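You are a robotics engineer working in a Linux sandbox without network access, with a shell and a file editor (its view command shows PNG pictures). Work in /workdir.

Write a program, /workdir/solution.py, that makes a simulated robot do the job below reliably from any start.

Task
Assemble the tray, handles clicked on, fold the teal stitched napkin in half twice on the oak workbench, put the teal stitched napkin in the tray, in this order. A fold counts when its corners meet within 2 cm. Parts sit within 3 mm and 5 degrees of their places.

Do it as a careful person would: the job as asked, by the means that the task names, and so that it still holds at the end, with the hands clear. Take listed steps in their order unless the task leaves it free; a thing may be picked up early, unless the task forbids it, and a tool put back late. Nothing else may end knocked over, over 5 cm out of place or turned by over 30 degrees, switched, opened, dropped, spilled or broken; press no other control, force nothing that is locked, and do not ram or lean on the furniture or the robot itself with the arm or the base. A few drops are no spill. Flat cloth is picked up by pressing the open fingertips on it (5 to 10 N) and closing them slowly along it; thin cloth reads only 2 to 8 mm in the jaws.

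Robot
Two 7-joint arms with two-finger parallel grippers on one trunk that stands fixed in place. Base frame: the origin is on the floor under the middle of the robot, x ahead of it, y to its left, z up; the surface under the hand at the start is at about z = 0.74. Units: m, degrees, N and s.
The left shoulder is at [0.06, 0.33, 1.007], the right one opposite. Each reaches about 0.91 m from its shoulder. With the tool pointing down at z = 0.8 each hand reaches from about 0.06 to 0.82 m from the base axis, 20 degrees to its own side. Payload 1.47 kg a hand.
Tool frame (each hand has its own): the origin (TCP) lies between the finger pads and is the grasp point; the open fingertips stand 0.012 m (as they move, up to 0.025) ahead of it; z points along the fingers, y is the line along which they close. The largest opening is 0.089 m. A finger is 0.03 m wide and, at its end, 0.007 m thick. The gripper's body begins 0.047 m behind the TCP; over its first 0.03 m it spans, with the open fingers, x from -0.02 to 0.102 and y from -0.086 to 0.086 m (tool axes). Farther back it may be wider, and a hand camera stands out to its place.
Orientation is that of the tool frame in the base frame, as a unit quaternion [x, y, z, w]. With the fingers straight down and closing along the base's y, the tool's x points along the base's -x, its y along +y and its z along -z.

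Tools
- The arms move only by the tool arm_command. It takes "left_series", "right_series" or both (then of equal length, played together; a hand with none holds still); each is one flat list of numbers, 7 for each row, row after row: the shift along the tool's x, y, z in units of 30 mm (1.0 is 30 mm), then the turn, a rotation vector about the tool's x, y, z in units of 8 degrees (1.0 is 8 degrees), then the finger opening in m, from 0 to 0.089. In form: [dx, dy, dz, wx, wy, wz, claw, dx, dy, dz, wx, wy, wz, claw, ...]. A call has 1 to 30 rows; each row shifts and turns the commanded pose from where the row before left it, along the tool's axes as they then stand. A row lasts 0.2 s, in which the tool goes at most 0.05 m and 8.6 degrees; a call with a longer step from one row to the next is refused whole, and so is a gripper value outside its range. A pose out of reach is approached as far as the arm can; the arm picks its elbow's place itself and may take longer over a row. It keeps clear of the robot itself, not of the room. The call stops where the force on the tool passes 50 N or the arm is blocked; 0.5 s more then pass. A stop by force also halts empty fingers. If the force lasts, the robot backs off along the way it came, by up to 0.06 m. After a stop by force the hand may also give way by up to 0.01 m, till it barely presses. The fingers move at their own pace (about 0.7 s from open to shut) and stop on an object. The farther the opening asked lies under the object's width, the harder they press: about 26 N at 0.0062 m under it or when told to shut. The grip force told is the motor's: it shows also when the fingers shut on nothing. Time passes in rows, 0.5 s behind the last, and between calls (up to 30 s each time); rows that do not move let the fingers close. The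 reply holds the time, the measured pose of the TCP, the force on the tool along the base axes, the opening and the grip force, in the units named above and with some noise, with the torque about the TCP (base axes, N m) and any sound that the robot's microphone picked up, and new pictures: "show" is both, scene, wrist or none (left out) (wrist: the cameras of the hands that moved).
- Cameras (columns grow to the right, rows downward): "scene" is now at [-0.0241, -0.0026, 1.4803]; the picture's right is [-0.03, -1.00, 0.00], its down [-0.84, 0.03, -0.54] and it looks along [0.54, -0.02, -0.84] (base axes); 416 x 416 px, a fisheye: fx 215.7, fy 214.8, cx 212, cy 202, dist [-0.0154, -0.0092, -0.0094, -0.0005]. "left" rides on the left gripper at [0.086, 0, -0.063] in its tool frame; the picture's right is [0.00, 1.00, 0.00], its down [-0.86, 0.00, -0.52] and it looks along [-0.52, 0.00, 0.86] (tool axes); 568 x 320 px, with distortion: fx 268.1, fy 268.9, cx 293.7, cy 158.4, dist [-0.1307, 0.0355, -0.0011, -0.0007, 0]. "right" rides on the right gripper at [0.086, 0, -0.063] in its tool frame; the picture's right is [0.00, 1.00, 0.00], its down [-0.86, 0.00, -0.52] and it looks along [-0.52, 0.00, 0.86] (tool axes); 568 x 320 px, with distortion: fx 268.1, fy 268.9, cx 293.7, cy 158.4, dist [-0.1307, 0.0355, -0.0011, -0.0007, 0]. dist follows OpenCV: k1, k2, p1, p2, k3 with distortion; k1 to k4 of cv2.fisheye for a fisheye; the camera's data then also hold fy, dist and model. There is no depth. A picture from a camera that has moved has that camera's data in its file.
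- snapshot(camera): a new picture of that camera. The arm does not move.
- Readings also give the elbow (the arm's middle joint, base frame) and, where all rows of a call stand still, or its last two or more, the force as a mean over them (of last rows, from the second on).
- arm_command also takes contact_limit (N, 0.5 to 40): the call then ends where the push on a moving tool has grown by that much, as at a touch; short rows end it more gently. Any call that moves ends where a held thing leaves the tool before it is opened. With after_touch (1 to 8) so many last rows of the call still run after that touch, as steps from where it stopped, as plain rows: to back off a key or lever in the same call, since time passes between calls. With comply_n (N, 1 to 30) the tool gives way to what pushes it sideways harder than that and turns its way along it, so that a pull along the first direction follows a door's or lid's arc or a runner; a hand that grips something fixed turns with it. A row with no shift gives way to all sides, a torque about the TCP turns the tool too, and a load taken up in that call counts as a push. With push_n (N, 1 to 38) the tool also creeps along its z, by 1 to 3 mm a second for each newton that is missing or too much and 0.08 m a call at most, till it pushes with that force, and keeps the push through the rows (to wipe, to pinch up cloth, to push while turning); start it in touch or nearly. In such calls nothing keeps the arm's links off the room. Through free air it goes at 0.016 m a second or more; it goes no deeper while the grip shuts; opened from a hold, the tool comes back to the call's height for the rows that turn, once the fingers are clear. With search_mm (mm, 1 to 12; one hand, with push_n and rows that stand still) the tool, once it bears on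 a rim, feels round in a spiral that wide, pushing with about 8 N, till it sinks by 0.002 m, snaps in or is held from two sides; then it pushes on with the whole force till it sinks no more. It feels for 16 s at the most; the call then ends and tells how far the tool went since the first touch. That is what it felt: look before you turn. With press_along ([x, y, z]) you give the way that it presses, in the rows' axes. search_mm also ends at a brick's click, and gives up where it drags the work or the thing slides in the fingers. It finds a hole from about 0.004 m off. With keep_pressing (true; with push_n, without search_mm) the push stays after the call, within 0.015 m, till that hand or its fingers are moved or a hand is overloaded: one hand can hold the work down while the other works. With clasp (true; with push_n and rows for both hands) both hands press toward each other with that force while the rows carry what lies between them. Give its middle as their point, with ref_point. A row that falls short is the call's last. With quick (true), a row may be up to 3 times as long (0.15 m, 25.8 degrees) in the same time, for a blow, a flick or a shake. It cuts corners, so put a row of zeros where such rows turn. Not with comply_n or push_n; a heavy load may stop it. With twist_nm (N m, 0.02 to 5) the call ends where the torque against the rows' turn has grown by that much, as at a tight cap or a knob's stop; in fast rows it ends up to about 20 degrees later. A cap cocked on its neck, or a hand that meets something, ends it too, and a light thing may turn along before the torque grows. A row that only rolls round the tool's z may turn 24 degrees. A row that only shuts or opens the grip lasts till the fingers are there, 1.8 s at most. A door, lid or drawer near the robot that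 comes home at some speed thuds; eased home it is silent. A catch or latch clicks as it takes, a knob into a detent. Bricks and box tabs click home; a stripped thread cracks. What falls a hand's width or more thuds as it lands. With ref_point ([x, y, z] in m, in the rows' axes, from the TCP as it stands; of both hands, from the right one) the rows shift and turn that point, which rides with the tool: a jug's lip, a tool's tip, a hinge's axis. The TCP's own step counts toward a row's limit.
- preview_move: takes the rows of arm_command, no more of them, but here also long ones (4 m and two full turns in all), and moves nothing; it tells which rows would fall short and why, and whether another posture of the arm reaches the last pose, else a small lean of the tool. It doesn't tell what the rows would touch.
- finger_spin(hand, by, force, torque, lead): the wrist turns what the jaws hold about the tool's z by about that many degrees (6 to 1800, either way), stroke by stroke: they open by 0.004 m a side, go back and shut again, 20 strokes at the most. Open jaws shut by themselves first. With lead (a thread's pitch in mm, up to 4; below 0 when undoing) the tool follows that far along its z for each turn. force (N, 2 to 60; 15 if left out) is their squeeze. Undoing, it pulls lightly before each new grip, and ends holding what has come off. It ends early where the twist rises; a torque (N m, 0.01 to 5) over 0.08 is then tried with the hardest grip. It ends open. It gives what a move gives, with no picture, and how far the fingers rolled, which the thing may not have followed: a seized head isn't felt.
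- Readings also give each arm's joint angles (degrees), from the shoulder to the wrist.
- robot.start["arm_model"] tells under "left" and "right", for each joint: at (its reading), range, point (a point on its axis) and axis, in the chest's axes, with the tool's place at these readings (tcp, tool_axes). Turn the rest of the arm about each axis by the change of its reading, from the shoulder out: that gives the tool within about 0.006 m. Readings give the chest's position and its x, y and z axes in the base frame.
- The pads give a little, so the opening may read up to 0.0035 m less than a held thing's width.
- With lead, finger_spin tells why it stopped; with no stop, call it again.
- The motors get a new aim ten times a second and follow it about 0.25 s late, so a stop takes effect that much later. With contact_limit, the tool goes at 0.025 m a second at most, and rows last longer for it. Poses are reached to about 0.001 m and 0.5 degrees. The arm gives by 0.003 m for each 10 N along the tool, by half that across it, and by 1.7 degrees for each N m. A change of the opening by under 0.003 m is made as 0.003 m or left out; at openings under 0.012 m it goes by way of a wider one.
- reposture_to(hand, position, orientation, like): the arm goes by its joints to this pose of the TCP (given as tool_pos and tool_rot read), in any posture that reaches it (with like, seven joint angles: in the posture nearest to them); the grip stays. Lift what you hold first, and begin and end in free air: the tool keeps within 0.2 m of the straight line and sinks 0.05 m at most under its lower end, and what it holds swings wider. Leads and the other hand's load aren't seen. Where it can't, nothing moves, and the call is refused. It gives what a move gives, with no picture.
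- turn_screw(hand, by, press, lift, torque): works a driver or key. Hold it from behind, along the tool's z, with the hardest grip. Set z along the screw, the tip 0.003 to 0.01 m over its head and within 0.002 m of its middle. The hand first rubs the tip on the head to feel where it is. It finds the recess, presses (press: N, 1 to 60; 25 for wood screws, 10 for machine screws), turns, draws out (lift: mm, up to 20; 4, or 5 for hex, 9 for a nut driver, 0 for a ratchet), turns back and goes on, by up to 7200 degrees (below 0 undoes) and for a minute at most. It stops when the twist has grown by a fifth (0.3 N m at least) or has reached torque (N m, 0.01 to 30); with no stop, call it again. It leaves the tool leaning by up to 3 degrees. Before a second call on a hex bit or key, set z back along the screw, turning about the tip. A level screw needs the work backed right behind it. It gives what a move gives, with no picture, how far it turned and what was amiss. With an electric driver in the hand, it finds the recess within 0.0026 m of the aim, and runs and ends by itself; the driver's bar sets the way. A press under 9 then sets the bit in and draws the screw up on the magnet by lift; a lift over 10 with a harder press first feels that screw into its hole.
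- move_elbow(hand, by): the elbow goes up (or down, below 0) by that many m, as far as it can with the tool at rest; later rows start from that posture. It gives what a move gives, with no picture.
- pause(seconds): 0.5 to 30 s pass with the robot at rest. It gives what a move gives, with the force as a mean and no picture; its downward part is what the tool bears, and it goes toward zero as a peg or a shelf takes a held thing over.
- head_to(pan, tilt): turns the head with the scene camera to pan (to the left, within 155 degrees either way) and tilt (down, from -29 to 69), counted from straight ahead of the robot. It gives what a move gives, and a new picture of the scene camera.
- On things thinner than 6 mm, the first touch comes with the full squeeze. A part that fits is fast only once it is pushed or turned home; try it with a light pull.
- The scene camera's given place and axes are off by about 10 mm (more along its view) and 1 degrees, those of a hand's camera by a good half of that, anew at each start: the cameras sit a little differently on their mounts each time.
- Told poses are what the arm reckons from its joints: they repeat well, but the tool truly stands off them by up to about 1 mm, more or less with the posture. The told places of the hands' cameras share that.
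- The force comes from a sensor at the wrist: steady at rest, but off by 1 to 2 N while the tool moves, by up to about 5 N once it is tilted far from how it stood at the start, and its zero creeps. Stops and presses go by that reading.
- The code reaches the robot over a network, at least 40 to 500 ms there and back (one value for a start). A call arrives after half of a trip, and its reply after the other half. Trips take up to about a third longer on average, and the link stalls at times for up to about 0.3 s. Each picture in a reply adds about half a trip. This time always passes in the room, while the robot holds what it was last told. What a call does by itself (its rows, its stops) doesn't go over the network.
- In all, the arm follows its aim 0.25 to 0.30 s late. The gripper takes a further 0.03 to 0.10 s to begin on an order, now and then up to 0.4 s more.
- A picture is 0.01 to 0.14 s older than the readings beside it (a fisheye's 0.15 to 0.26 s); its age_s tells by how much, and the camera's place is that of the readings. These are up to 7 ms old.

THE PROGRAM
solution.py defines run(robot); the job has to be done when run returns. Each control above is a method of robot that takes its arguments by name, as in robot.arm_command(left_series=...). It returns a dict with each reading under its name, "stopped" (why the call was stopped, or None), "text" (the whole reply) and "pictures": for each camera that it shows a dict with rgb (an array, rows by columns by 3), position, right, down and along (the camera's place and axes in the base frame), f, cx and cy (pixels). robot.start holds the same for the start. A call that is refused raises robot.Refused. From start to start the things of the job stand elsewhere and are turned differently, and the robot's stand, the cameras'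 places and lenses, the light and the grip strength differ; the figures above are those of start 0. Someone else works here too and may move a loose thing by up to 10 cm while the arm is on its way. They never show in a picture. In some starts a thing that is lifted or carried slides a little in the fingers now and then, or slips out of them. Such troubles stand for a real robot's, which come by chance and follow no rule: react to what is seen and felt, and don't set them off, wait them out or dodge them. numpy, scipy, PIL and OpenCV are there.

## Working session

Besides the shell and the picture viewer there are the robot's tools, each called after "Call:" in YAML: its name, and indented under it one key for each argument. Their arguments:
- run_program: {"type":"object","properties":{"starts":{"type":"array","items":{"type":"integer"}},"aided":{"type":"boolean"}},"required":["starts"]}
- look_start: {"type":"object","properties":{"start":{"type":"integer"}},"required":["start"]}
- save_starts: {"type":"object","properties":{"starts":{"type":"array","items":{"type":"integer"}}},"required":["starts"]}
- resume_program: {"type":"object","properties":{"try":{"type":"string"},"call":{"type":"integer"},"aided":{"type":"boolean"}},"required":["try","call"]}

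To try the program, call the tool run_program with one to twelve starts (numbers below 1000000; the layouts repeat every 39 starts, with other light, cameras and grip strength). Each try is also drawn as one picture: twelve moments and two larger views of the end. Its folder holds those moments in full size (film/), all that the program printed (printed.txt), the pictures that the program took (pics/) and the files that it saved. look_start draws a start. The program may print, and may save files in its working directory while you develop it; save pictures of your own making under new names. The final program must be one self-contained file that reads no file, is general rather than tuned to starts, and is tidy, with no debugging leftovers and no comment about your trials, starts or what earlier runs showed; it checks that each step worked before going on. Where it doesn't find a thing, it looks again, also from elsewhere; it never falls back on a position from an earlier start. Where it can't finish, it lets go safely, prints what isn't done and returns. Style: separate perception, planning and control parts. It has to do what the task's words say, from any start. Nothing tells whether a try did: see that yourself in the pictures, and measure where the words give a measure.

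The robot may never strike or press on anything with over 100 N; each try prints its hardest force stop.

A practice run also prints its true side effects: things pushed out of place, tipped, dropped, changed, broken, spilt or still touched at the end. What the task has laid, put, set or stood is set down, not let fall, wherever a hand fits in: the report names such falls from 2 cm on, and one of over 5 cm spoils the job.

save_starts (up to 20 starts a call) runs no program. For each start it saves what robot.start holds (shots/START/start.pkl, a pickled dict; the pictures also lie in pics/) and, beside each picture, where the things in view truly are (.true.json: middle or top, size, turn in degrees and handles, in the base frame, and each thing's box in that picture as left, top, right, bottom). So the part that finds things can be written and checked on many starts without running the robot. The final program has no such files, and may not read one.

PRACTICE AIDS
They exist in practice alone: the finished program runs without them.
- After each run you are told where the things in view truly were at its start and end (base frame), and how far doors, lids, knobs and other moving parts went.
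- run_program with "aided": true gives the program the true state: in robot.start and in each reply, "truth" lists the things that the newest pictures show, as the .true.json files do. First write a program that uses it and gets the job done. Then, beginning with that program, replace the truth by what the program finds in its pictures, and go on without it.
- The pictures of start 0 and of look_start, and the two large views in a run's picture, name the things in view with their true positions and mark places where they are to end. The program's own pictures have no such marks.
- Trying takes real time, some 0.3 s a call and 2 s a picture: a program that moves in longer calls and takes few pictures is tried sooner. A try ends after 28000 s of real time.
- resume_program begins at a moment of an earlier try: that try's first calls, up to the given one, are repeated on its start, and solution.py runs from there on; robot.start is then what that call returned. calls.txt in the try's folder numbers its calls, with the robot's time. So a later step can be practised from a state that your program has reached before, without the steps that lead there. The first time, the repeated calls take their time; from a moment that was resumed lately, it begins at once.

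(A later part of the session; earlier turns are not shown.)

View /workdir/v.png

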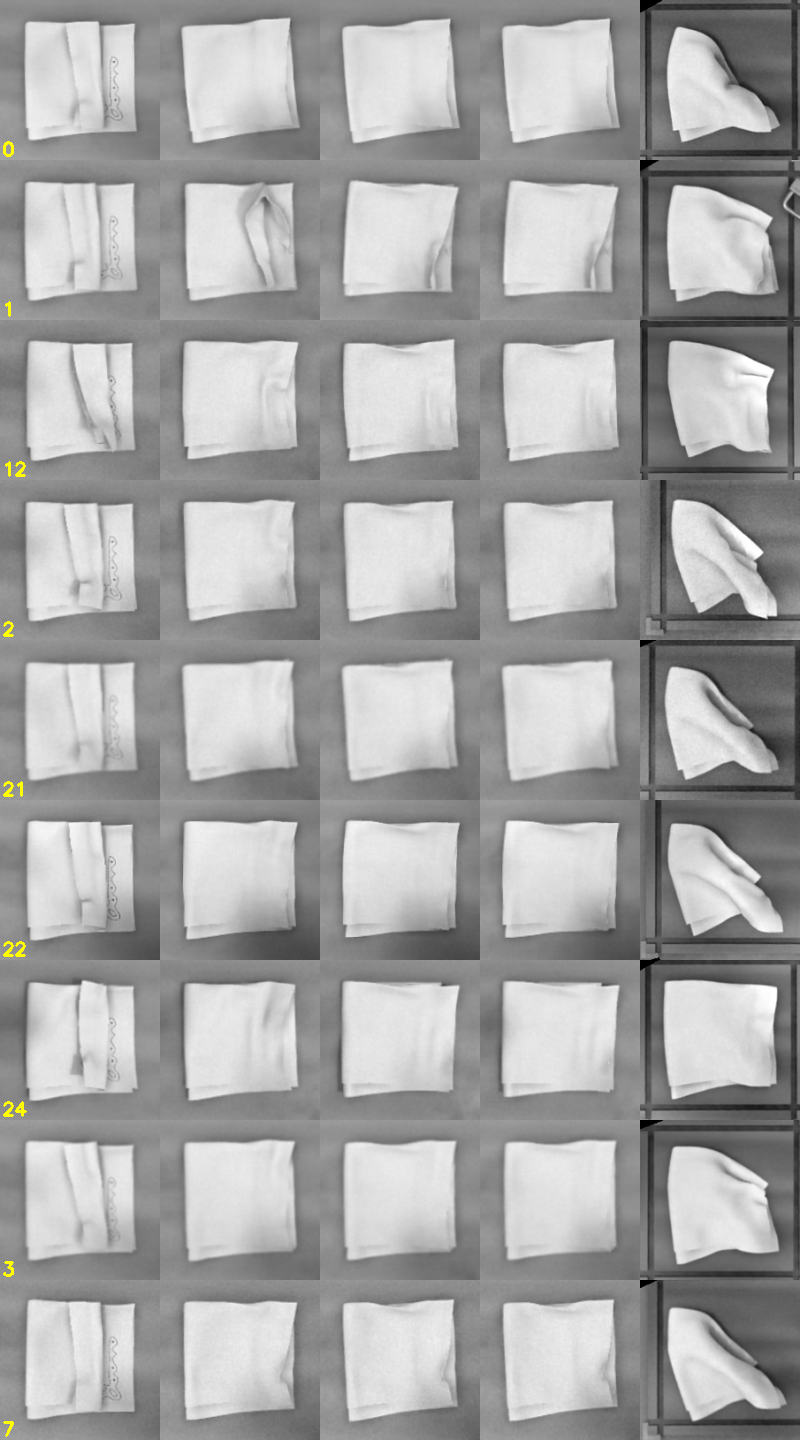

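```bash
cd /workdir && cat src/50_control.py dev/x_r.py dev/devtools.py dev/sq.sh
```

```text
# ======================================================================================
# Control
# ======================================================================================
SAG = 0.02  # how far a held part may slide down in the fingers unnoticed


class Link:
    """The robot's controls, and what it last told."""

    def __init__(self, robot):
        self.robot, self.readings, self.arms, self.heard = robot, dict(robot.start), [], ""

    def call(self, control, **arguments):
        try:
            reply = getattr(self.robot, control)(**arguments)
        except self.robot.Refused as refusal:
            raise Mishap(f"{control} was refused: {refusal}") from None
        self.readings.update(reply)
        self.heard = reply.get("heard", "")
        for arm in self.arms:
            arm.follow_load(reply["stopped"] or "")
        return reply

    def play(self, rows_of, **options):
        """Run each hand's rows, all together. Tells whether they ended at a touch."""
        count = len(next(iter(rows_of.values())))
        for first in range(0, count, 30):
            series = {f"{arm.hand}_series": np.ravel(rows[first:first + 30]).tolist() for arm, rows in rows_of.items()}
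            reply = self.call("arm_command", **series, **options)
            stopped = reply["stopped"] or ""
            if "as much as was asked" in stopped:
                return True
            if stopped:
                raise Mishap(stopped)
        return False

    def move(self, goals_of, step=0.045, rest=0, tries=1, **options):
        """Take each hand through its goals, in step with the other; tells whether that ended at a touch."""
        paths = {arm: [arm.pose] for arm in goals_of}
        for goals in zip(*goals_of.values()):
            count = max(len(arm.reach.between(paths[arm][-1], goal, step)) for arm, goal in zip(paths, goals))
            for arm, goal in zip(paths, goals):
                paths[arm] += arm.reach.between(paths[arm][-1], goal, step, count)
        touched = self.play({arm: arm.rows(path) + arm.still(rest) for arm, path in paths.items()}, **options)
        if touched or "push_n" in options or all(arm.is_at(path[-1]) for arm, path in paths.items()):
            return touched
        if not tries:
            raise FellShort("the arm fell short of a pose")
        return self.move({arm: path[-1:] for arm, path in paths.items()}, step, rest, tries - 1, **options)


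class FellShort(Mishap):
    pass


class Arm:
    """One arm with its gripper and its camera."""

    def __init__(self, link, hand):
        self.link, self.hand = link, hand
        self.reach, self.lens = Reach(link.readings, hand), Lens()
        self.opening = min(WIDE_OPEN, self.width)
        self.load = self.grasp = None
        link.arms.append(self)

    def read(self, name):
        return self.link.readings[f"{self.hand}_{name}"]

    @property
    def pose(self):
        return Pose(self.read("tool_pos"), Rotation.from_quat(self.read("tool_rot")).as_matrix())

    @property
    def force(self):
        return np.array(self.read("force"))

    @property
    def width(self):
        return self.read("grip_width")

    @property
    def is_wound_up(self):
        return abs(self.read("joint angles")[2]) > 60

    def is_at(self, goal):
        return length(goal.p - self.pose.p) < 0.012 and length(rotation_vector(goal.R @ self.pose.R.T)) < 0.06

    def boxes(self):
        return finger_boxes(self.pose, self.width) + body_boxes(self.pose)

    def outline(self, sag=0.0):
        """Points on the gripper and on the part that it holds, were that to slide down by `sag`, in the tool frame."""
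        points = gripper_outline(round(max(self.opening, self.width), 3))
        if not self.load:
            return points
        held = self.grasp.tool.inv()(self.load.outline)
        return np.r_[points, held, held - sag * self.pose.R[2]]

    def take_load(self, part, grasp):
        self.load, self.grasp, part.held = part, grasp, True

    def give_up_load(self):
        part, self.load = self.load, None
        part.held = any(arm.load is part for arm in self.link.arms)

    def follow_load(self, stopped):
        """Keep the held part's pose up to date, and notice when it is gone."""
        if self.load:
            part = self.load
            part.pose = self.pose @ self.grasp.tool.inv()
            if "left the tool" in stopped or self.width < self.grasp.width / 2:
                self.give_up_load()
                if not part.held:
                    part.pose = part.pose.raised(BENCH_LEVEL + 0.015 - part.middle[2])
                raise Mishap(f"a {part.kind} slipped out of the fingers")

    def rows(self, path):
        changes = [a.inv() @ b for a, b in zip(path, path[1:])]
        return [[*(change.p / 0.03), *(np.degrees(rotation_vector(change.R)) / 8.0), self.opening] for change in changes]

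    def still(self, count):
        return [[0.0] * 6 + [self.opening]] * count

    def move(self, *goals, **options):
        return self.link.move({self: goals}, **options)

    def line_up(self, goal):
        """Go to the goal and take out what is left of the error across the bench."""
        for _ in range(3):
            self.move(goal, step=0.012, rest=2)
            if np.abs(goal.p - self.pose.p)[:2].max() < 0.55 * MM:
                break

    def feel_towards(self, goal, force, step=3 * MM):
        """Go slowly towards the goal; tells whether the tool touched something on the way."""
        return self.move(goal, step=step, contact_limit=force)

    def press_down(self, force, *goals, rest=4, step=0.5 * MM):
        """Push straight down with the force, while sliding through the goals if there are any."""
        self.move(*goals, step=step, rest=rest, push_n=force, press_along=(self.pose.R.T @ -Z).tolist())

    def grip(self, opening):
        self.opening = float(np.clip(opening, 0.0, WIDE_OPEN))
        self.link.play({self: self.still(1)})

    def reposture(self, goal):
        """Go to the pose with the elbow up and the wrist in the middle of its range."""
        like = np.clip(self.reach.angles(goal), *self.reach.limits.T)
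        self.link.call("reposture_to", hand=self.hand, position=goal.p.tolist(),
                       orientation=Rotation.from_matrix(goal.R).as_quat().tolist(), like=like.tolist())

    def look(self):
        picture = self.link.call("snapshot", camera=self.hand)["pictures"][self.hand]
        return View(picture, self.lens, self.width)


class Workplace:
    """Both arms and the head at the bench, with what is known to stand on it."""

    def __init__(self, robot):
        self.link = Link(robot)
        self.left, self.right = Arm(self.link, "left"), Arm(self.link, "right")
        self.head_lens, self.kit = Lens(), None

    def other(self, arm):
        return self.right if arm is self.left else self.left

    def solids(self, without=None):
        return self.kit.solids(without) if self.kit else []

    def parking(self, arm):
        return Pose([0.48, 0.52 * np.sign(arm.reach.shoulder[1]), BENCH_LEVEL + 0.24], tool_axes(0))

    def park(self, arm):
        self.travel(arm, self.parking(arm))

    def travel(self, arm, goal, rest=0):
        """Go to the goal clear of everything."""
        solids = self.solids(arm.load) + self.other(arm).boxes()
        if not arm.load and arm.is_wound_up:
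            self.unwind(arm)
        try:
            arm.move(*plan_route(arm.reach, arm.pose, goal, arm.outline(SAG), solids), rest=rest)
        except FellShort:
            if arm.load:
                raise
            self.unwind(arm)
            arm.move(*plan_route(arm.reach, arm.pose, goal, arm.outline(), solids), rest=rest)

    def unwind(self, arm):
        """Rise into free air and bring the elbow back up."""
        high = Pose(at_level(arm.pose.p, max(arm.pose.p[2], BENCH_LEVEL + 0.2)), arm.pose.R)
        try:
            arm.move(high)
        except FellShort:
            pass
        outward = at_level(arm.pose.p - arm.reach.shoulder, 0.0)
        above = arm.reach.shoulder + unit(outward) * np.clip(length(outward), 0.4, 0.6)
        arm.reposture(Pose(at_level(above, high.p[2]), tool_axes(heading(outward))))

    def look_at(self, arm, target, distance, facing=None, slant=0.0, aside=0.0):
        facing = heading(target - arm.reach.shoulder) if facing is None else facing
        arm.opening = arm.opening if arm.load else WIDE_OPEN
        pose = plan_view(arm.reach, arm.outline(SAG), self.solids(arm.load), target, distance, facing, slant, aside)
        self.travel(arm, pose, rest=2)
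        return arm.look()

    def look_twice(self, arm, target, distance, facing=None, slant=0.0):
        """Two views of the target, from its left and its right."""
        return [self.look_at(arm, target, distance, facing, slant, way * 0.27 * distance) for way in (-1, 1)]

    def overview(self, pan=0.0, tilt=55.0):
        self.link.call("head_to", pan=pan, tilt=tilt)
        self.link.call("pause", seconds=0.5)
        return View(self.link.call("snapshot", camera="scene")["pictures"]["scene"], self.head_lens)
def imm(v): return np.round(np.asarray(v)*1000).astype(int).tolist()
def spread(C): return round(1000*max(np.linalg.norm(a-b) for a in C for b in C))
_N={'I':None,'ims':[]}
def corners(link):
    if not truth('teal'): link.call('snapshot',camera='scene')
    ts=[t for t in link.readings.get('truth',[]) if 'teal' in t['name']]
    if not ts: link.call('snapshot',camera='scene'); ts=truth('teal')
    if not ts: return np.zeros((4,3))
    t=_N['t']=ts[0]; C=np.array(t['own_corners']); _N['top']=round((t['top_z']-0.74)*1000)
    if _N['I'] is None:
        o=np.argsort(-C[:,0]); fl,fr=sorted(o[:2],key=lambda i:-C[i,1]); nl,nr=sorted(o[2:],key=lambda i:-C[i,1]); _N['I']=[fl,nl,fr,nr]
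    return C[_N['I']]
def _watch():
    F=NapkinFolder; pinch,drape,carry,f2,st=F.pinch,F.drape,F.carry,F.fold_second,F.stroke
    def state(s):
        C=corners(s.link); return f"{spread(C)} {imm(C-C[2:].mean(0))} z{_N['top']}"
    def pinch2(s,tools,*a,**k):
        C=corners(s.link); pinch(s,tools,*a,**k); A=next(iter(tools))
        if len(tools)==2: _N['p']=f"w {[mm(a.width) for a in tools]} aim {[mm((tools[a].p-(C[i]+C[i+1])/2)[0]) for a,i in zip(tools,(0,2))]}"
        else: _N['p']=f"w {mm(A.width)} aim {imm(tools[A].p-C[:2].mean(0))[:2]}"
    def drape2(s,arms,*a):
        drape(s,arms,*a); C=corners(s.link); print('RESULT1',[imm(C[i]-C[j])[:2] for i,j in((0,1),(2,3))],_N['p'])
    def f22(s,o): f2(s,o); print('S hem',_N['p'])
    def st2(s,o,*a): st(s,o,*a); print('RESULT2',state(s))
    def carry2(s,a):
        r=carry(s,a); print('RESULT3',state(s),'at',imm(s.kit.pose.inv()(_N['t']['centre'])[:2]),_N['p'][:6]); return r
    F.pinch,F.drape,F.carry,F.fold_second,F.stroke=pinch2,drape2,carry2,f22,st2
    fo=find_outline
    def fo2(view,kit,*a):
        o=fo(view,kit,*a)
        if o and o.is_whole:
            print('O',imm(o.frame.p[:2]),round(o.frame.yaw,1),imm(o.size),round(o.area/o.size.prod(),2))
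            if o.size.max()<0.2:
                im=cv2.resize(view.from_above(view.rgb[...,1],o.frame.p,0.09,MM)[0][::-1,::-1],(160,160),interpolation=cv2.INTER_AREA); _N['ims'].append(cv2.cvtColor(np.clip(im*230/np.percentile(im,95),0,255).astype(np.uint8),cv2.COLOR_GRAY2BGR))
        return o
    globals()['find_outline']=fo2
def experiment(robot):
    _watch(); v=variant()
    for k,x in v.items(): setattr(NapkinFolder,k,x)
    place=Workplace(robot); sc=Scout(place); tb=TrayBuilder(place,sc); sc.find_handles=lambda:None; tb.survey(); keep_state(place,'survey'); place.overview(10,55)
    nf=NapkinFolder(place,sc)
    try:
        nf.fold(); nf.put_in_tray(); find_outline(place.look_at(place.right,place.kit.pose(Z*0.016),0.25),place.kit,0.756)
    finally:
        if _N['ims']: cv2.imwrite('seq1.png',np.hstack(_N['ims'][:2]+_N['ims'][2:][-5:]))

# ---- development only ----
import sys, builtins, pickle, time, os, json, traceback, functools
_log=open('log.txt','w'); _S={'n':0,'t':0.0,'truth':[],'meta':{}}
def print(*a,**k):
    builtins.print(f"[{_S['n']} {_S['t']:.0f}]",*a,file=_log,flush=True,**k)
def truth(name): return [t for t in _S['truth'] if name in t['name']]
def mm(v): return np.round(np.asarray(v)*1000,1).tolist()
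def fp(p): return None if p is None else f"{mm(p.p)} yaw {p.yaw:.1f} tilt {p.tilt:.1f}"
def mm6(p): return f"{mm(p.p)} {np.degrees(rotation_vector(p.R)).round(2).tolist()}"
def variant():
    import fcntl
    with open('/workdir/dev/queue.txt','r+') as f:
        fcntl.flock(f,fcntl.LOCK_EX); ls=f.read().split('\n'); f.seek(0); f.truncate(); f.write('\n'.join(ls[1:]))
    print('VARIANT',ls[0]); return eval('dict('+ls[0]+')')
_known=('stopped','text','clock','pictures','truth','chest position','chest axes','head pan, tilt','arm_model')
class Recorder:
    def __init__(s,robot):
        s.r=robot; s.Refused=robot.Refused; s.start=dict(robot.start)
        if 'arm_model' not in s.start: s.start['arm_model']=pickle.load(open('/workdir/shots/0/start.pkl','rb'))['arm_model']
        _S['truth']=s.start.get('truth',[]); s.meta=open('meta.jsonl','w')
    def __getattr__(s,name):
        def f(**k):
            _S['n']+=1
            try: r=getattr(s.r,name)(**k)
            except s.Refused as e: print('REFUSED',name,e); raise
            _S['t']=r.get('clock',_S['t'])
            if r.get('pictures'): _S['truth']=r.get('truth',[])
            odd={q:v for q,v in r.items() if q not in _known and not q.startswith(('left_','right_')) and 'joints allow' not in q and q!='taken' and not q.startswith('stopped in')}
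            opts={q:v for q,v in k.items() if not q.endswith('series') and q not in('press_along','like','orientation')}
            hands=[h for h in('left','right') if h+'_series' in k or k.get('hand')==h]
            if name!='snapshot': print('  .',name[:5],opts or '',*[f"{h[0]}{mm(r[h+'_tool_pos'])} F{r[h+'_force']} w{r[h+'_grip_width']*1000:.1f} J{np.round(r[h+'_joint angles']).astype(int).tolist()}".replace(', ',',') for h in hands],(r['stopped'] or '')[:90])
            if odd: print('ODD',odd,opts)
            s.meta.write(json.dumps(dict(n=_S['n'],name=name,t=_S['t'],w={h:r.get(h+'_grip_width') for h in('left','right')},truth=r.get('truth') if r.get('pictures') else None))+'\n'); s.meta.flush()
            return r
        return f
def trace(owner,name,after=None,before=None):
    g=globals(); fn=g[name] if owner is None else getattr(owner,name)
    @functools.wraps(fn)
    def w(*a,**k):
        b=before and before(*a,**k)
        if b: print('>',name,b)
        t=time.process_time(); r=fn(*a,**k)
        if after:
            try: print('<',name,after(r,*a,**k),f'({time.process_time()-t:.1f}s)')
            except Exception: print('trace error',traceback.format_exc()[-300:])
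        return r
    if owner is None: g[name]=w
    else: setattr(owner,name,w)
def near_truth(name,p):
    ts=truth(name)
    if not ts: return 'no truth'
    t=min(ts,key=lambda t:length(np.array(t['centre'])-p)); return f"err {mm(p-np.array(t['centre']))} true yaw {t['yaw']} tilt {t['tilt']}"
def keep_state(place,tag):
    pickle.dump(dict(kit=place.kit and (place.kit.pose.p,place.kit.pose.R,[(q.kind,q.pose.p,q.pose.R,q.fitted) for q in place.kit.parts]),lens={a:(l.error,l.bench_colour) for a,l in(('left',place.left.lens),('right',place.right.lens),('scene',place.head_lens))}),open(f'state_{tag}.pkl','wb'))
trace(None,'calibrate',lambda r,v,kit,d:f"{mm(v[0].lens.error[:3])} {np.degrees(v[0].lens.error[3:]).round(2)} share {r[1]:.2f} {near_truth('napkin tray',r[0](Z*0.010))} yaw {r[0].yaw:.2f}")
trace(None,'fit_tray',lambda r,v,kit,*a,**k:f"share {r[1]:.2f} d {mm(r[0].p-kit.pose.p)} {r[0].yaw:.2f} {near_truth('napkin tray',r[0](Z*0.010))}")
trace(None,'fit_standing_side',lambda r,v,side,*a,**k:f"share {r[1]:.2f} {fp(r[0])} {near_truth(side.kind.split()[0],r[0](Z*(0.017 if 'plain' in side.kind else 0.021)))}")
trace(None,'find_side',lambda r,v,side,*a,**k:f"score {r[1]:.2f} {fp(r[0])} {near_truth(side.kind.split()[0],r[0](Z*(0.017 if 'plain' in side.kind else 0.021)))}")
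trace(None,'find_handle',lambda r,*a,**k:r and f"{fp(r)} {near_truth('handle',r(Z*0.018))}")
_fh=fit_handle
def fit_handle(patches,guess,*doubt):
    r=_fh(patches,guess,*doubt)
    if sys._getframe(1).f_code.co_name!='<genexpr>': print('< fit_handle',f"cost {r[2]:.0f} share {r[1]:.2f} d {mm6(guess.inv()@r[0])} {near_truth('handle',r[0](Z*0.018))}")
    return r
trace(None,'plan_fitting',lambda r,reach,part,*a:r and f"{part.kind} tip {mm(r[0].tool(Z*0.0245))} lean {angle_between(r[0].tool.R[:,2],-Z):.0f} tilt {r[1].tilt:.0f} spare {reach.spare(r[1]@r[0].tool)*1000:.0f} roll {reach.roll(part.pose@r[0].tool):.0f} {reach.roll(r[1]@r[0].tool):.0f} goal {mm((r[1]@r[0].tool).p)}")
trace(None,'plan_loose_grasp',lambda r,reach,part,*a:r and f"{r[1]} w {mm(r[0].width)} op {mm(r[0].opening)} tip {mm(r[0].tool(Z*fingertip_depth(r[0].width)))} z {r[0].tool.R[:,2].round(2)} roll {reach.roll(part.pose@r[0].tool):.0f}")
trace(None,'plan_drag',lambda r,*a:f"{mm(r[0].p)} {r[0].R[:,2].round(2)} {mm(r[1])}")
trace(None,'plan_spot',lambda r,*a:mm(r))
trace(TrayBuilder,'is_home',lambda r,s,p:f"{r} {p.kind} {fp((s.kit.pose@p.place).inv()@p.pose)}")
trace(TrayBuilder,'sound',lambda r,s,p:f"{mm(s.arm.pose.p[2]-_S['z0']-0.007)}",lambda s,p:_S.update(z0=(p@s.arm.grasp.tool).p[2]))
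trace(TrayBuilder,'lower',lambda r,s,p,h:f"off {mm(s.arm.pose.p-h.p)}",lambda s,p,h:f"{mm(s.arm.pose.p-h.p)} rot {np.degrees(rotation_vector(s.arm.pose.R@h.R.T)).round(2)}")
trace(TrayBuilder,'slide_in',lambda r,s,w,k:f"{r} {w.round(1)}")
TrayBuilder.ATTEMPTS=4
trace(TrayBuilder,'survey',lambda r,s:keep_state(s.place,'survey'))
trace(TrayBuilder,'fit_sides',lambda r,s:keep_state(s.place,'sides'))
trace(TrayBuilder,'fit_handles',lambda r,s:keep_state(s.place,'handles'))
_run=run
def run(robot):
    try: (globals().get('experiment') or _run)(Recorder(robot))
    except Exception: print('CRASH',traceback.format_exc())
    print('END')
#!/bin/bash
# sq.sh run name : print results and stack the sequence pictures
for d in runs/$1_start*; do echo "== ${d##*_} $(grep -h VARIANT $d/log.txt | sed 's/.*VARIANT//')"; grep -hE "\] (S |R |RESULT|CRASH|Mishap|Stopped${3})|^[A-Za-z.]*(Error|Failed|Mishap)" $d/log.txt | sed 's/^\[[0-9 ]*\] //; s/, /,/g; s/^S *//; s/dict//g; s/RESULT/R/' | cut -c1-200; done
python3 - <<P
import cv2,glob,numpy as np
ims=[]
for f in sorted(glob.glob('runs/$1_start*/${2:-seq1}.png')):
    im=cv2.imread(f); cv2.putText(im,f.split('start')[1].split('/')[0],(2,im.shape[0]-5),0,0.6,(0,255,255),2); ims.append(im)
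if ims:
    W=max(i.shape[1] for i in ims); cv2.imwrite('v.png',np.vstack([np.pad(i,((0,0),(0,W-i.shape[1]),(0,0))) for i in ims]))
P
```

```bash
cd /workdir && cat src/60_tray.py
```

```text
# ======================================================================================
# The job: keeping track of the kit
# ======================================================================================
class Scout:
    """Finds the kit and its parts with the right hand's camera, and finds them again when they have moved."""

    def __init__(self, place):
        self.place, self.arm = place, place.right
        self.bench = None

    @property
    def kit(self):
        return self.place.kit

    def find_kit(self, attempt):
        self.place.park(self.arm)
        view = self.place.overview(pan=(-5, -25, 15)[attempt % 3])
        pose = spot_kit(view, np.array([0.68, -0.05, 0.0]), 0.3, np.arange(-180.0, 180.0, 4.0))
        if pose is None:
            raise Mishap("the tray kit is not in sight")
        self.place.kit, self.bench = Kit(pose), free_bench(view, BENCH_LEVEL)
        middle, ahead = pose(Z * Kit.FLOOR), heading(pose.p - self.arm.reach.shoulder)
        views = [self.place.look_at(self.arm, middle, distance, ahead + turned, slant)
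                 for distance, turned, slant in ((0.29, -100, -20), (0.2, -20, -10), (0.24, 70, 0))]
        pose, share = calibrate(views, self.kit, (30, 30, 0.25, 5))
        if share < 0.5:
            raise Mishap("the tray's base was not made out")
        self.place.kit = Kit(pose)

    def calibrate_left(self, attempt):
        left = self.place.left
        self.place.park(self.arm)
        middle, ahead = self.kit.pose(Z * Kit.FLOOR), heading(self.kit.pose.p - left.reach.shoulder)
        views = [self.place.look_at(left, middle, distance, ahead + turned + 10 * attempt, slant)
                 for distance, turned, slant in ((0.3, 35, 5), (0.2, -25, -10))]
        self.place.park(left)
        pose, share = calibrate(views, self.kit, (0.3, 0.3, 0.1, 0.1))
        if share < 0.5 or length(pose.p - self.kit.pose.p) > 4 * MM:
            self.find_kit(attempt)
            raise Mishap("the left hand did not make out the tray's base")

    def track_tray(self, views, radius=7 * MM):
        """Update the tray's place from these views; tells whether they show it about where it was."""
        pose, share = fit_tray(views, self.kit, radius)
        if share > 0.6:
            self.kit.move_to(pose)
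        return share > 0.6

    def locate_tray(self):
        for attempt in range(3):
            views = self.place.look_twice(self.arm, self.kit.pose(Z * Kit.FLOOR), 0.26)
            if self.track_tray(views, 0.02):
                return
            self.place.park(self.arm)
            view = self.place.overview(pan=(-5, -25, 15)[attempt])
            pose = spot_kit(view, self.kit.pose.p, 0.2, self.kit.pose.yaw + np.arange(-60.0, 61.0, 2.0))
            if pose:
                self.kit.move_to(pose)
                self.bench = free_bench(view, BENCH_LEVEL)
        raise Mishap("the tray is not in sight")

    def is_in_tray(self, part):
        return np.abs(self.kit.pose.inv()(part.middle)[:2]).max() < 0.1

    def locate(self, part):
        measure, search = ((self.measure_handle, self.search_for_handle) if part.kind == "handle"
                           else (self.measure_side, self.search_for_side))
        if not measure(part):
            believed = self.kit.pose
            self.locate_tray()
            if length(self.kit.pose.p - believed.p) < 5 * MM or not measure(part):
                search(part)

    def measure_side(self, side):
        """Look along the top of a side that stands; tells whether it was found."""
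        if side.pose.tilt > 25 or side.pose.p[2] > self.kit.level + 0.035:
            return False
        top = side.pose(Z * 0.034)
        outward = heading(top - self.arm.reach.shoulder)
        facing = min((side.pose.yaw, side.pose.yaw + 180), key=lambda f: abs(wrap(f - outward)))
        views = self.place.look_twice(self.arm, top, 0.21, facing, -5)
        if self.is_in_tray(side) and not self.track_tray(views):
            return False
        pose, share = fit_standing_side(views, side, self.kit)
        if share > 0.6:
            side.pose = pose
        return share > 0.6

    def search_for_side(self, side):
        """Look where the side was last, then where it may have got to."""
        lost_at = at_level(side.middle, self.kit.level)
        places = [lost_at, self.kit.pose([0.0, -0.2, 0.0]), self.kit.pose([0.0, 0.0, 0.0]), lost_at - 0.2 * X,
                  self.kit.pose([-0.2, -0.2, 0.0]), self.kit.pose([0.0, -0.45, 0.0])]
        for target in places:
            for distance in (0.36, 0.27):
                views = self.place.look_twice(self.arm, target, distance, slant=6)
                views.append(self.place.look_at(self.arm, target, distance, slant=-22))
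                pose, score = find_side(views, side, self.kit)
                if score < 0.12:
                    break
                target = pose(side.centre)
            if score > 0.2:
                side.pose = pose
                if pose.tilt < 10:
                    self.measure_side(side)
                return
        raise Mishap(f"a {side.kind} is not in sight")

    def measure_handle(self, handle, near=None):
        """Look closely at a handle from two or more sides; tells whether it was found."""
        near = handle.middle if near is None else near
        others = [other.pose for other in self.kit.handles if other is not handle]
        for _ in range(3):
            views = self.place.look_twice(self.arm, near, 0.19)
            if self.is_in_tray(handle):
                self.track_tray(views)
            pose = find_handle(views, near, self.kit, others, handle)
            if pose is None:
                views.append(self.place.look_at(self.arm, near, 0.19, slant=-25))
                pose = find_handle(views, near, self.kit, others, handle)
            if pose is None:
                break
            handle.pose = self.kit.settled(handle, pose)
            if length(handle.middle - near) < 0.017:
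                return True
            near = handle.middle
        return False

    def search_for_handle(self, handle):
        lost_at, others = handle.middle, [other for other in self.kit.handles if other is not handle]
        for shift in ((0, 0), (-0.15, 0.1), (-0.15, -0.2), (0.1, 0.15), (0.1, -0.2)):
            view = self.place.look_at(self.arm, at_level(lost_at + [*shift, 0.0], self.kit.level), 0.36)
            for point in spot_handles(view, self.kit.level + 8 * MM):
                if all(length((point - other.middle)[:2]) > 0.04 for other in others) and self.measure_handle(handle, point):
                    return
        raise Mishap("a handle is not in sight")

    def find_handles(self):
        """Look over the board and round it until both handles are known."""
        for target, distance, turned in (((0, -0.2), 0.36, 0), ((-0.08, -0.36), 0.3, 25), ((0.08, -0.3), 0.3, -25),
                                         ((0, 0), 0.36, 0), ((-0.2, -0.15), 0.36, 0), ((0, -0.55), 0.36, 0)):
            if len(self.kit.handles) == 2:
                return
            view = self.place.look_at(self.arm, self.kit.pose([*target, 0.0]), distance, self.kit.pose.yaw + turned)
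            for point in spot_handles(view, self.kit.level + 8 * MM):
                if len(self.kit.handles) < 2 and all(length((point - h.middle)[:2]) > 0.045 for h in self.kit.handles):
                    handle = Part("handle", Pose(point - Z * 17 * MM))
                    self.kit.handles.append(handle)
                    if not self.measure_handle(handle, point):
                        self.kit.handles.remove(handle)


# ======================================================================================
# The job: the tray
# ======================================================================================
class TrayBuilder:
    """Fits the four sides and the two handles; the right hand does the fitting."""

    ATTEMPTS = 12
    # Where a part rests on the tray just beside its place: along it, inwards and up (mm).
    PERCH = {"plain side": (0, 20, 4), "notched side": (8, 20, 34), "handle": (28, 4, 18)}
    CROSS = [(0, 0), (1.2, 0), (-1.2, 0), (0, 1.2), (0, -1.2), (1.2, 1.2), (-1.2, -1.2), (1.2, -1.2), (-1.2, 1.2),
             (2.4, 0), (-2.4, 0)]
    TRIALS = {"plain side": [(0, 0), (0, 0)], "notched side": CROSS, "handle": CROSS[:5]}

    def __init__(self, place, scout):
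        self.place, self.scout, self.arm, self.helper = place, scout, place.right, place.left

    @property
    def kit(self):
        return self.place.kit

    # ---- the steps --------------------------------------------------------------------
    def survey(self):
        for arm in (self.helper, self.arm):
            arm.reposture(self.place.parking(arm))
        self.retry(self.scout.find_kit)
        self.retry(self.scout.calibrate_left)
        self.scout.find_handles()

    def fit_sides(self):
        self.retry(self.fit_loose_sides)

    def fit_handles(self):
        for seat in Kit.SEATS:
            self.scout.find_handles()
            loose = [handle for handle in self.kit.handles if not handle.fitted]
            if not loose:
                raise Failed("a handle was not found")
            handle = min(loose, key=lambda h: h.pose.tilt)
            handle.place = seat
            self.retry(lambda _: self.fit(handle))

    def retry(self, step, *arguments):
        """Try a step until it works, setting down what is held after each mishap."""
        for attempt in range(self.ATTEMPTS):
            try:
                self.come_clear()
                return step(*arguments, attempt)
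            except Mishap as mishap:
                print(f"Mishap: {mishap}.")
                reason = mishap
        raise Failed(reason)

    def come_clear(self):
        """Empty both hands and bring the left one out of the way."""
        if self.helper.load and self.arm.load:
            self.release(self.helper)
        for arm in (self.helper, self.arm):
            if arm.load:
                self.put_aside(arm)
            if arm is self.helper and length(arm.pose.p - self.place.parking(arm).p) > 0.05:
                arm.move(arm.pose.shifted(-0.05 * arm.pose.R[:, 2]))
                self.place.park(arm)

    def fit_loose_sides(self, _):
        """Until a notched side locks them, the plain ones count as loose."""
        locked = self.kit.sides[2].fitted
        for side in self.kit.sides:
            side.fitted &= locked
        for side in self.kit.sides:
            if not side.fitted:
                for handle in self.kit.handles:
                    self.clear_away(handle, side)
                self.fit(side)

    def clear_away(self, handle, side):
        """Take a handle off the base, unless it is hard to get at and not yet in the side's way."""
        def is_on_base():
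            return np.abs(self.kit.pose.inv()(handle.pose(handle.outline))[:, :2]).max(1).min() < 0.105

        for _ in range(4):
            if not is_on_base():
                return
            if (keeps_clear(handle.pose(handle.outline), side.boxes(self.kit.pose @ side.place), 0.012)
                    and not plan_loose_grasp(self.arm.reach, handle, self.place.solids(handle))):
                return
            self.scout.locate(handle)
            if is_on_base():
                self.stand_up(handle)
        raise Mishap("a handle stays on the tray's base")

    def fit(self, part):
        for _ in range(5):
            self.scout.locate(part)
            if self.is_home(part):
                part.pose, part.fitted = self.kit.pose @ part.place, True
                return
            plan = plan_fitting(self.arm.reach, part, self.kit.pose @ part.place, self.place.solids(part))
            self.insert(part, *plan) if plan else self.stand_up(part)
        raise Mishap(f"a {part.kind} did not stay in its place")

    def is_home(self, part):
        off = (self.kit.pose @ part.place).inv() @ part.pose
        play, tilt = {"plain side": ((2, 3.5, 2), 1.5), "notched side": ((2.4, 2.4, 2), 1.5), "handle": ((2.4, 2.4, 2), 8)}[part.kind]
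        return np.all(np.abs(off.p) / MM < play) and off.tilt < tilt and abs(off.R[1, 0]) < 0.07

    # ---- handling ---------------------------------------------------------------------
    def take(self, arm, part, grasp):
        tool = part.pose @ grasp.tool
        arm.opening = grasp.opening
        above = tool.shifted(-0.035 * tool.R[:, 2] if part.pose.tilt > 10 else Z * 0.035)
        self.place.travel(arm, above, rest=1)
        if arm.feel_towards(tool, 6, 5 * MM) and length(arm.pose.p - tool.p) > 4 * MM:
            arm.move(above)
            raise Mishap(f"the fingers met something on the way to a {part.kind}")
        arm.grip(0.0)
        if abs(arm.width - grasp.width) > 3.5 * MM:
            arm.grip(grasp.opening)
            arm.move(above)
            raise Mishap(f"the fingers missed a {part.kind}")
        off = tool.inv() @ arm.pose
        grasp.tool = grasp.tool.nudged(np.r_[off.p * [1, 0, 1], rotation_vector(off.R) * Y])
        arm.take_load(part, grasp)

    def carry(self, arm, pose):
        self.place.travel(arm, pose @ arm.grasp.tool, rest=2)

    def set_down(self, arm, pose):
        """Lower the held part on to what is under the pose and leave it there."""
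        self.carry(arm, pose.raised(SAG + 5 * MM))
        arm.feel_towards((pose @ arm.grasp.tool).raised(-8 * MM), 3, 2 * MM)
        self.release(arm)

    def release(self, arm):
        arm.give_up_load()
        arm.grip(arm.grasp.opening)
        arm.move(arm.pose.raised(0.055))

    def put_aside(self, arm, axes=None):
        """Set the held part down on the free bench, turned as it is or as the axes tell."""
        part = arm.load
        laid = Pose(part.pose.p, part.pose.R if axes is None else axes)
        lowest = (laid @ arm.grasp.tool)(arm.outline())[:, 2].min()
        self.set_down(arm, laid.shifted(plan_spot(self.scout.bench, self.kit, part) - at_level(laid(part.centre), lowest)))

    def stand_up(self, part):
        """Stand a part that lies on the free bench, or at least bring it to where that is easier."""
        plan = plan_loose_grasp(self.arm.reach, part, self.place.solids(part))
        if plan is None:
            self.drag(part)
            return
        grasp, passable = plan
        self.take(self.arm, part, grasp)
        if not passable:
            self.put_aside(self.arm, turn(Z, 180 - heading(part.pose.R[:, 2])) @ part.pose.R)
            return
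        held, second = plan_handover(part, grasp, plan_spot(self.scout.bench, self.kit, part))
        self.carry(self.arm, held)
        self.hand_over(part, second)
        self.put_aside(self.helper, turn(Z, held.yaw))
        self.place.park(self.helper)

    def drag(self, part):
        """Draw a part into the open under the shut fingertips."""
        tool, shift = plan_drag(self.arm.reach, part, self.kit)
        self.arm.grip(0.0)
        self.place.travel(self.arm, tool.raised(0.025))
        if not self.arm.feel_towards(tool.raised(-6 * MM), 3):
            raise Mishap(f"the fingers missed a {part.kind}")
        self.arm.press_down(4, self.arm.pose.shifted(shift), rest=0, step=3 * MM)
        self.arm.move(self.arm.pose.raised(0.04))
        part.pose = part.pose.shifted(shift)

    def hand_over(self, part, grasp):
        """Pass the part from the right hand to the left."""
        tool = part.pose @ grasp.tool
        ready = tool.shifted(-0.06 * tool.R[:, 2])
        self.helper.opening = grasp.opening
        self.place.travel(self.helper, ready.shifted([0.0, 0.04, 0.0]))
        self.helper.move(ready, rest=2)
        if part.kind == "handle":
            views = [self.helper.look(), self.arm.look()]
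            pose, share, _ = fit_handle([BrassPatch(view, part.middle, self.arm.boxes()) for view in views], part.pose)
            if share > 0.7:
                self.arm.grasp.tool, tool = pose.inv() @ self.arm.pose, pose @ grasp.tool
        self.helper.move(tool.shifted(-0.04 * tool.R[:, 2]))
        self.helper.feel_towards(tool, 6, 5 * MM)
        self.helper.grip(0.0)
        if abs(self.helper.width - grasp.width) > 3 * MM:
            self.helper.grip(grasp.opening)
            raise Mishap(f"the left hand missed a {part.kind}")
        self.helper.take_load(part, grasp)
        self.arm.give_up_load()
        self.arm.grip(self.arm.grasp.opening)
        self.arm.move(self.arm.pose.shifted(-0.05 * self.arm.pose.R[:, 2]), self.arm.pose.shifted([0.0, -0.16, 0.08]))

    # ---- fitting ----------------------------------------------------------------------
    def insert(self, part, grasp, goal):
        """Take the part and lower it into its place; where it catches, lift it and try just beside."""
        goal, (along, inwards, up) = self.kit.pose.inv() @ goal, np.array(self.PERCH[part.kind]) * MM
        inward, hover = -unit(at_level(goal.p, 0.0)), up + 6 * MM
        self.take(self.arm, part, grasp)
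        self.sight(goal.shifted(0.02 * inward + Z * (hover + SAG)))
        lengthwise = max((goal.R[:, 0], -goal.R[:, 0]), key=lambda way: way @ self.kit.pose.inv()(self.arm.reach.shoulder))
        self.sound(self.kit.pose @ goal.shifted(along * lengthwise + inwards * inward + up * Z))
        home = self.kit.pose @ goal @ grasp.tool
        for shift in self.TRIALS[part.kind]:
            aim = home.shifted(part.pose.upright().R[:, :2] @ shift * MM)
            self.arm.line_up(aim.raised(hover))
            gap = self.lower(part, aim)
            if gap < (4 if part.kind == "handle" else 9) * MM:
                if part.kind == "handle":
                    self.click()
                self.release(self.arm)
                return
            self.arm.move(self.arm.pose.raised(hover - gap), step=0.012)
        raise Mishap(f"a {part.kind} did not go home")

    def sight(self, pose):
        """Hold the part at this pose of the tray's frame, and measure the tray from there."""
        for _ in range(2):
            self.carry(self.arm, self.kit.pose @ pose)
            if self.scout.track_tray([self.arm.look()]):
                return
            self.scout.locate_tray()
        self.carry(self.arm, self.kit.pose @ pose)

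    def sound(self, perch):
        """Touch the held part down on the perch, to learn how low it hangs in the fingers."""
        arm, tool = self.arm, perch @ self.arm.grasp.tool
        arm.move(tool.raised(SAG + 6 * MM), rest=1)
        if not arm.feel_towards(tool.raised(-6 * MM), 3):
            raise Mishap("the tray was not felt under the held part")
        arm.grasp.tool = arm.grasp.tool.raised(arm.pose.p[2] - tool.p[2])
        arm.move(arm.pose.raised(7 * MM), step=0.012)

    def lower(self, part, home):
        """Lower the held part as far as it goes; gives how far it stays above its place."""
        def gap():
            return self.arm.pose.p[2] - home.p[2]

        along, across, _ = part.pose.upright().R.T
        for _ in range(5):
            self.arm.feel_towards(self.arm.pose.raised(-gap() - 3 * MM), 5)
            caught_at = gap()
            self.arm.press_down(8 if caught_at < 9 * MM else 5)
            if gap() < (4 if part.kind == "handle" else 2) * MM or gap() > 0.025:
                break
            if gap() < caught_at - 2 * MM:
                continue
            on_rim = caught_at < (14 if part.kind == "handle" else 9) * MM
            walls_may_tip = not on_rim and not self.kit.sides[2].fitted
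            if not self.slide_in(across if on_rim else along, (1.5, -3, 1.5) if walls_may_tip else (2, -4, 6, -8, 4)):
                break
        return gap()

    def slide_in(self, way, strokes):
        """Slide the held part to and fro (mm) under a light push; tells whether it sank."""
        level = self.arm.pose.p[2]
        for stroke in strokes:
            self.arm.press_down(3, self.arm.pose.shifted(way * stroke * MM), rest=2)
            if self.arm.pose.p[2] < level - 1.5 * MM:
                return True
        return False

    def click(self):
        """Press ever harder until the handle snaps on, or slides in the fingers."""
        level = self.arm.pose.p[2]
        for force in (17, 21, 25, 29, 34):
            self.arm.press_down(force, rest=3)
            if "snap" in self.place.link.heard or self.arm.pose.p[2] < level - 6 * MM:
                return
```

```bash
cd /workdir && grep -n "def shift" -A16 dev/xm.py; grep -hE "RESULT|Mishap|\] S |\] O " runs/051_start11/log.txt | cut -c1-170 | head -30; grep -n "stayed behind" -B9 runs/051_start11/log.txt | head -24 | cut -c1-170
```

```text
37:    def shift(s,op=0.075,ang=0,off=(0.05,-0.04),push=6,speed=0.004,free=0):
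38-        L=s.L; C=s.C(); F=Pose(at_level(C.mean(0),0.744),s.F2.R); l0=F.inv()(C); g=tip_pose(F([*off,0]),heading(-F.R[:,1])+ang,0,op)
39-        s.pinch({L:g},op,push,speed,free); p=L.pose; w=s.w([L]); L.move(p.raised(0.09),step=0.02,rest=3); h=[q[2] for q in s.rel(Pose(L.pose(Z*0.0245)))]; s.shot(L,'up')
40-        L.move(p.raised(0.02),p.raised(0.005),step=0.012); s.squeeze([L],[0]*4,push_n=push); s.squeeze([L],np.arange(0.012,op+0.004,speed),push_n=push); s.up([L],0.03)
41-        C=s.C(); l=F.inv()(C); print('RESULT3',op,ang,off,'->',spread(C),imm(l.mean(0)[:2]),imm((l-l.mean(0))[:,:2]),s.topz,'w',w,'hang',h); s.top(L,'moved',s.t['centre'])
42-def experiment(robot):
43-    K=Cm(robot); v=variant(); K.start(); K.fold1(**v['a']); K.fold2(**v['b']); K.shift(**v['c']); cv2.imwrite('seq1.png',np.hstack(K.ims)); K.shift(**v['c'])
[26 47] O [658, 315] 7.2 [256, 252] 0.93
[38 66] O [453, 278] -0.2 [256, 252] 0.93
[49 103] RESULT1 [[2, 0], [-1, 0]] w [2.0, 2.0] aim [-0.2, -4.5]
[52 110] O [386, 278] -0.3 [131, 253] 0.92
[60 130] Mishap: a layer of the napkin stayed behind.
[66 136] O [388, 293] -1.8 [130, 243] 0.89
[74 156] Mishap: a layer of the napkin stayed behind.
[80 162] O [391, 302] -3.3 [131, 227] 0.88
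[88 181] Mishap: a layer of the napkin stayed behind.
[94 187] O [394, 306] -6.8 [130, 223] 0.86
[102 206] Mishap: a layer of the napkin stayed behind.
[108 212] O [398, 313] -8.1 [129, 217] 0.85
44-[50 106]   . arm_c  r[476.7,-520.3,981.8] F[0.2,-0.1,-0.4] w25.2 J[-68,-4,43,118,3,65,-26] 
45-[51 110]   . arm_c  l[325.1,277.8,948.1] F[0.1,-0.1,0.1] w88.7 J[10,-68,6,175,0,49,13] 
46-[52 110] O [386, 278] -0.3 [131, 253] 0.92
47-[53 113]   . arm_c  l[390.9,368.7,806.9] F[0.2,0.0,0.1] w40.3 J[2,-8,-9,156,-2,31,-5] 
48-[55 114]   . arm_c  l[390.6,369.2,770.4] F[0.0,-0.2,0.0] w40.0 J[2,-1,-9,157,-1,24,-6] 
49-[56 116]   . arm_c {'push_n': 10} l[392.2,369.2,766.0] F[-0.5,0.4,9.2] w37.3 J[2,1,-9,157,-1,22,-6] 
50-[57 124]   . arm_c {'push_n': 10} l[392.7,369.8,766.8] F[0.7,0.9,8.5] w3.2 J[2,0,-9,157,-1,22,-6] 
51-[58 127]   . arm_c  l[389.1,293.3,832.0] F[-0.2,-0.2,0.2] w3.2 J[8,-11,4,154,-14,41,22] 
52-[60 130]   . arm_c  l[393.2,369.2,772.1] F[-0.1,-0.2,0.2] w3.2 J[2,-1,-9,157,-1,23,-5] 
53:[60 130] Mishap: a layer of the napkin stayed behind.
--
57-[64 134]   . arm_c  r[480.3,-520.0,979.3] F[0.4,-0.4,-0.5] w25.2 J[-68,-2,43,117,2,65,-25] 
58-[65 136]   . arm_c  l[334.9,278.0,947.5] F[0.3,-0.1,0.2] w88.7 J[9,-64,6,174,0,46,13] 
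59-[66 136] O [388, 293] -1.8 [130, 243] 0.89
60-[67 138]   . arm_c  l[395.4,363.4,805.7] F[-0.2,-0.3,0.3] w40.3 J[3,-7,-9,156,-2,32,-7] 
61-[69 139]   . arm_c  l[395.9,362.5,770.8] F[0.1,0.0,0.2] w40.3 J[4,0,-9,156,0,24,-8] 
62-[70 141]   . arm_c {'push_n': 10} l[397.9,362.4,766.1] F[-1.2,0.2,9.6] w38.0 J[4,1,-9,156,1,22,-8] 
63-[71 150]   . arm_c {'push_n': 10} l[398.6,363.2,766.7] F[0.1,0.8,10.2] w4.9 J[4,1,-9,156,1,23,-9] 
64-[72 153]   . arm_c  l[392.2,298.5,820.7] F[-0.1,0.1,0.1] w4.0 J[8,-9,2,154,-15,37,19] 
65-[74 156]   . arm_c  l[398.5,364.1,771.8] F[-0.3,-0.1,0.4] w4.3 J[4,0,-10,156,0,23,-8] 
66:[74 156] Mishap: a layer of the napkin stayed behind.
--
70-[78 160]   . arm_c  r[479.9,-520.1,980.8] F[-0.1,-0.2,-0.7] w25.2 J[-68,-3,43,117,2,65,-26] 
71-[79 162]   . arm_c  l[336.6,294.3,947.4] F[-0.1,-0.1,0.3] w88.7 J[7,-65,3,174,-1,46,10] 
```

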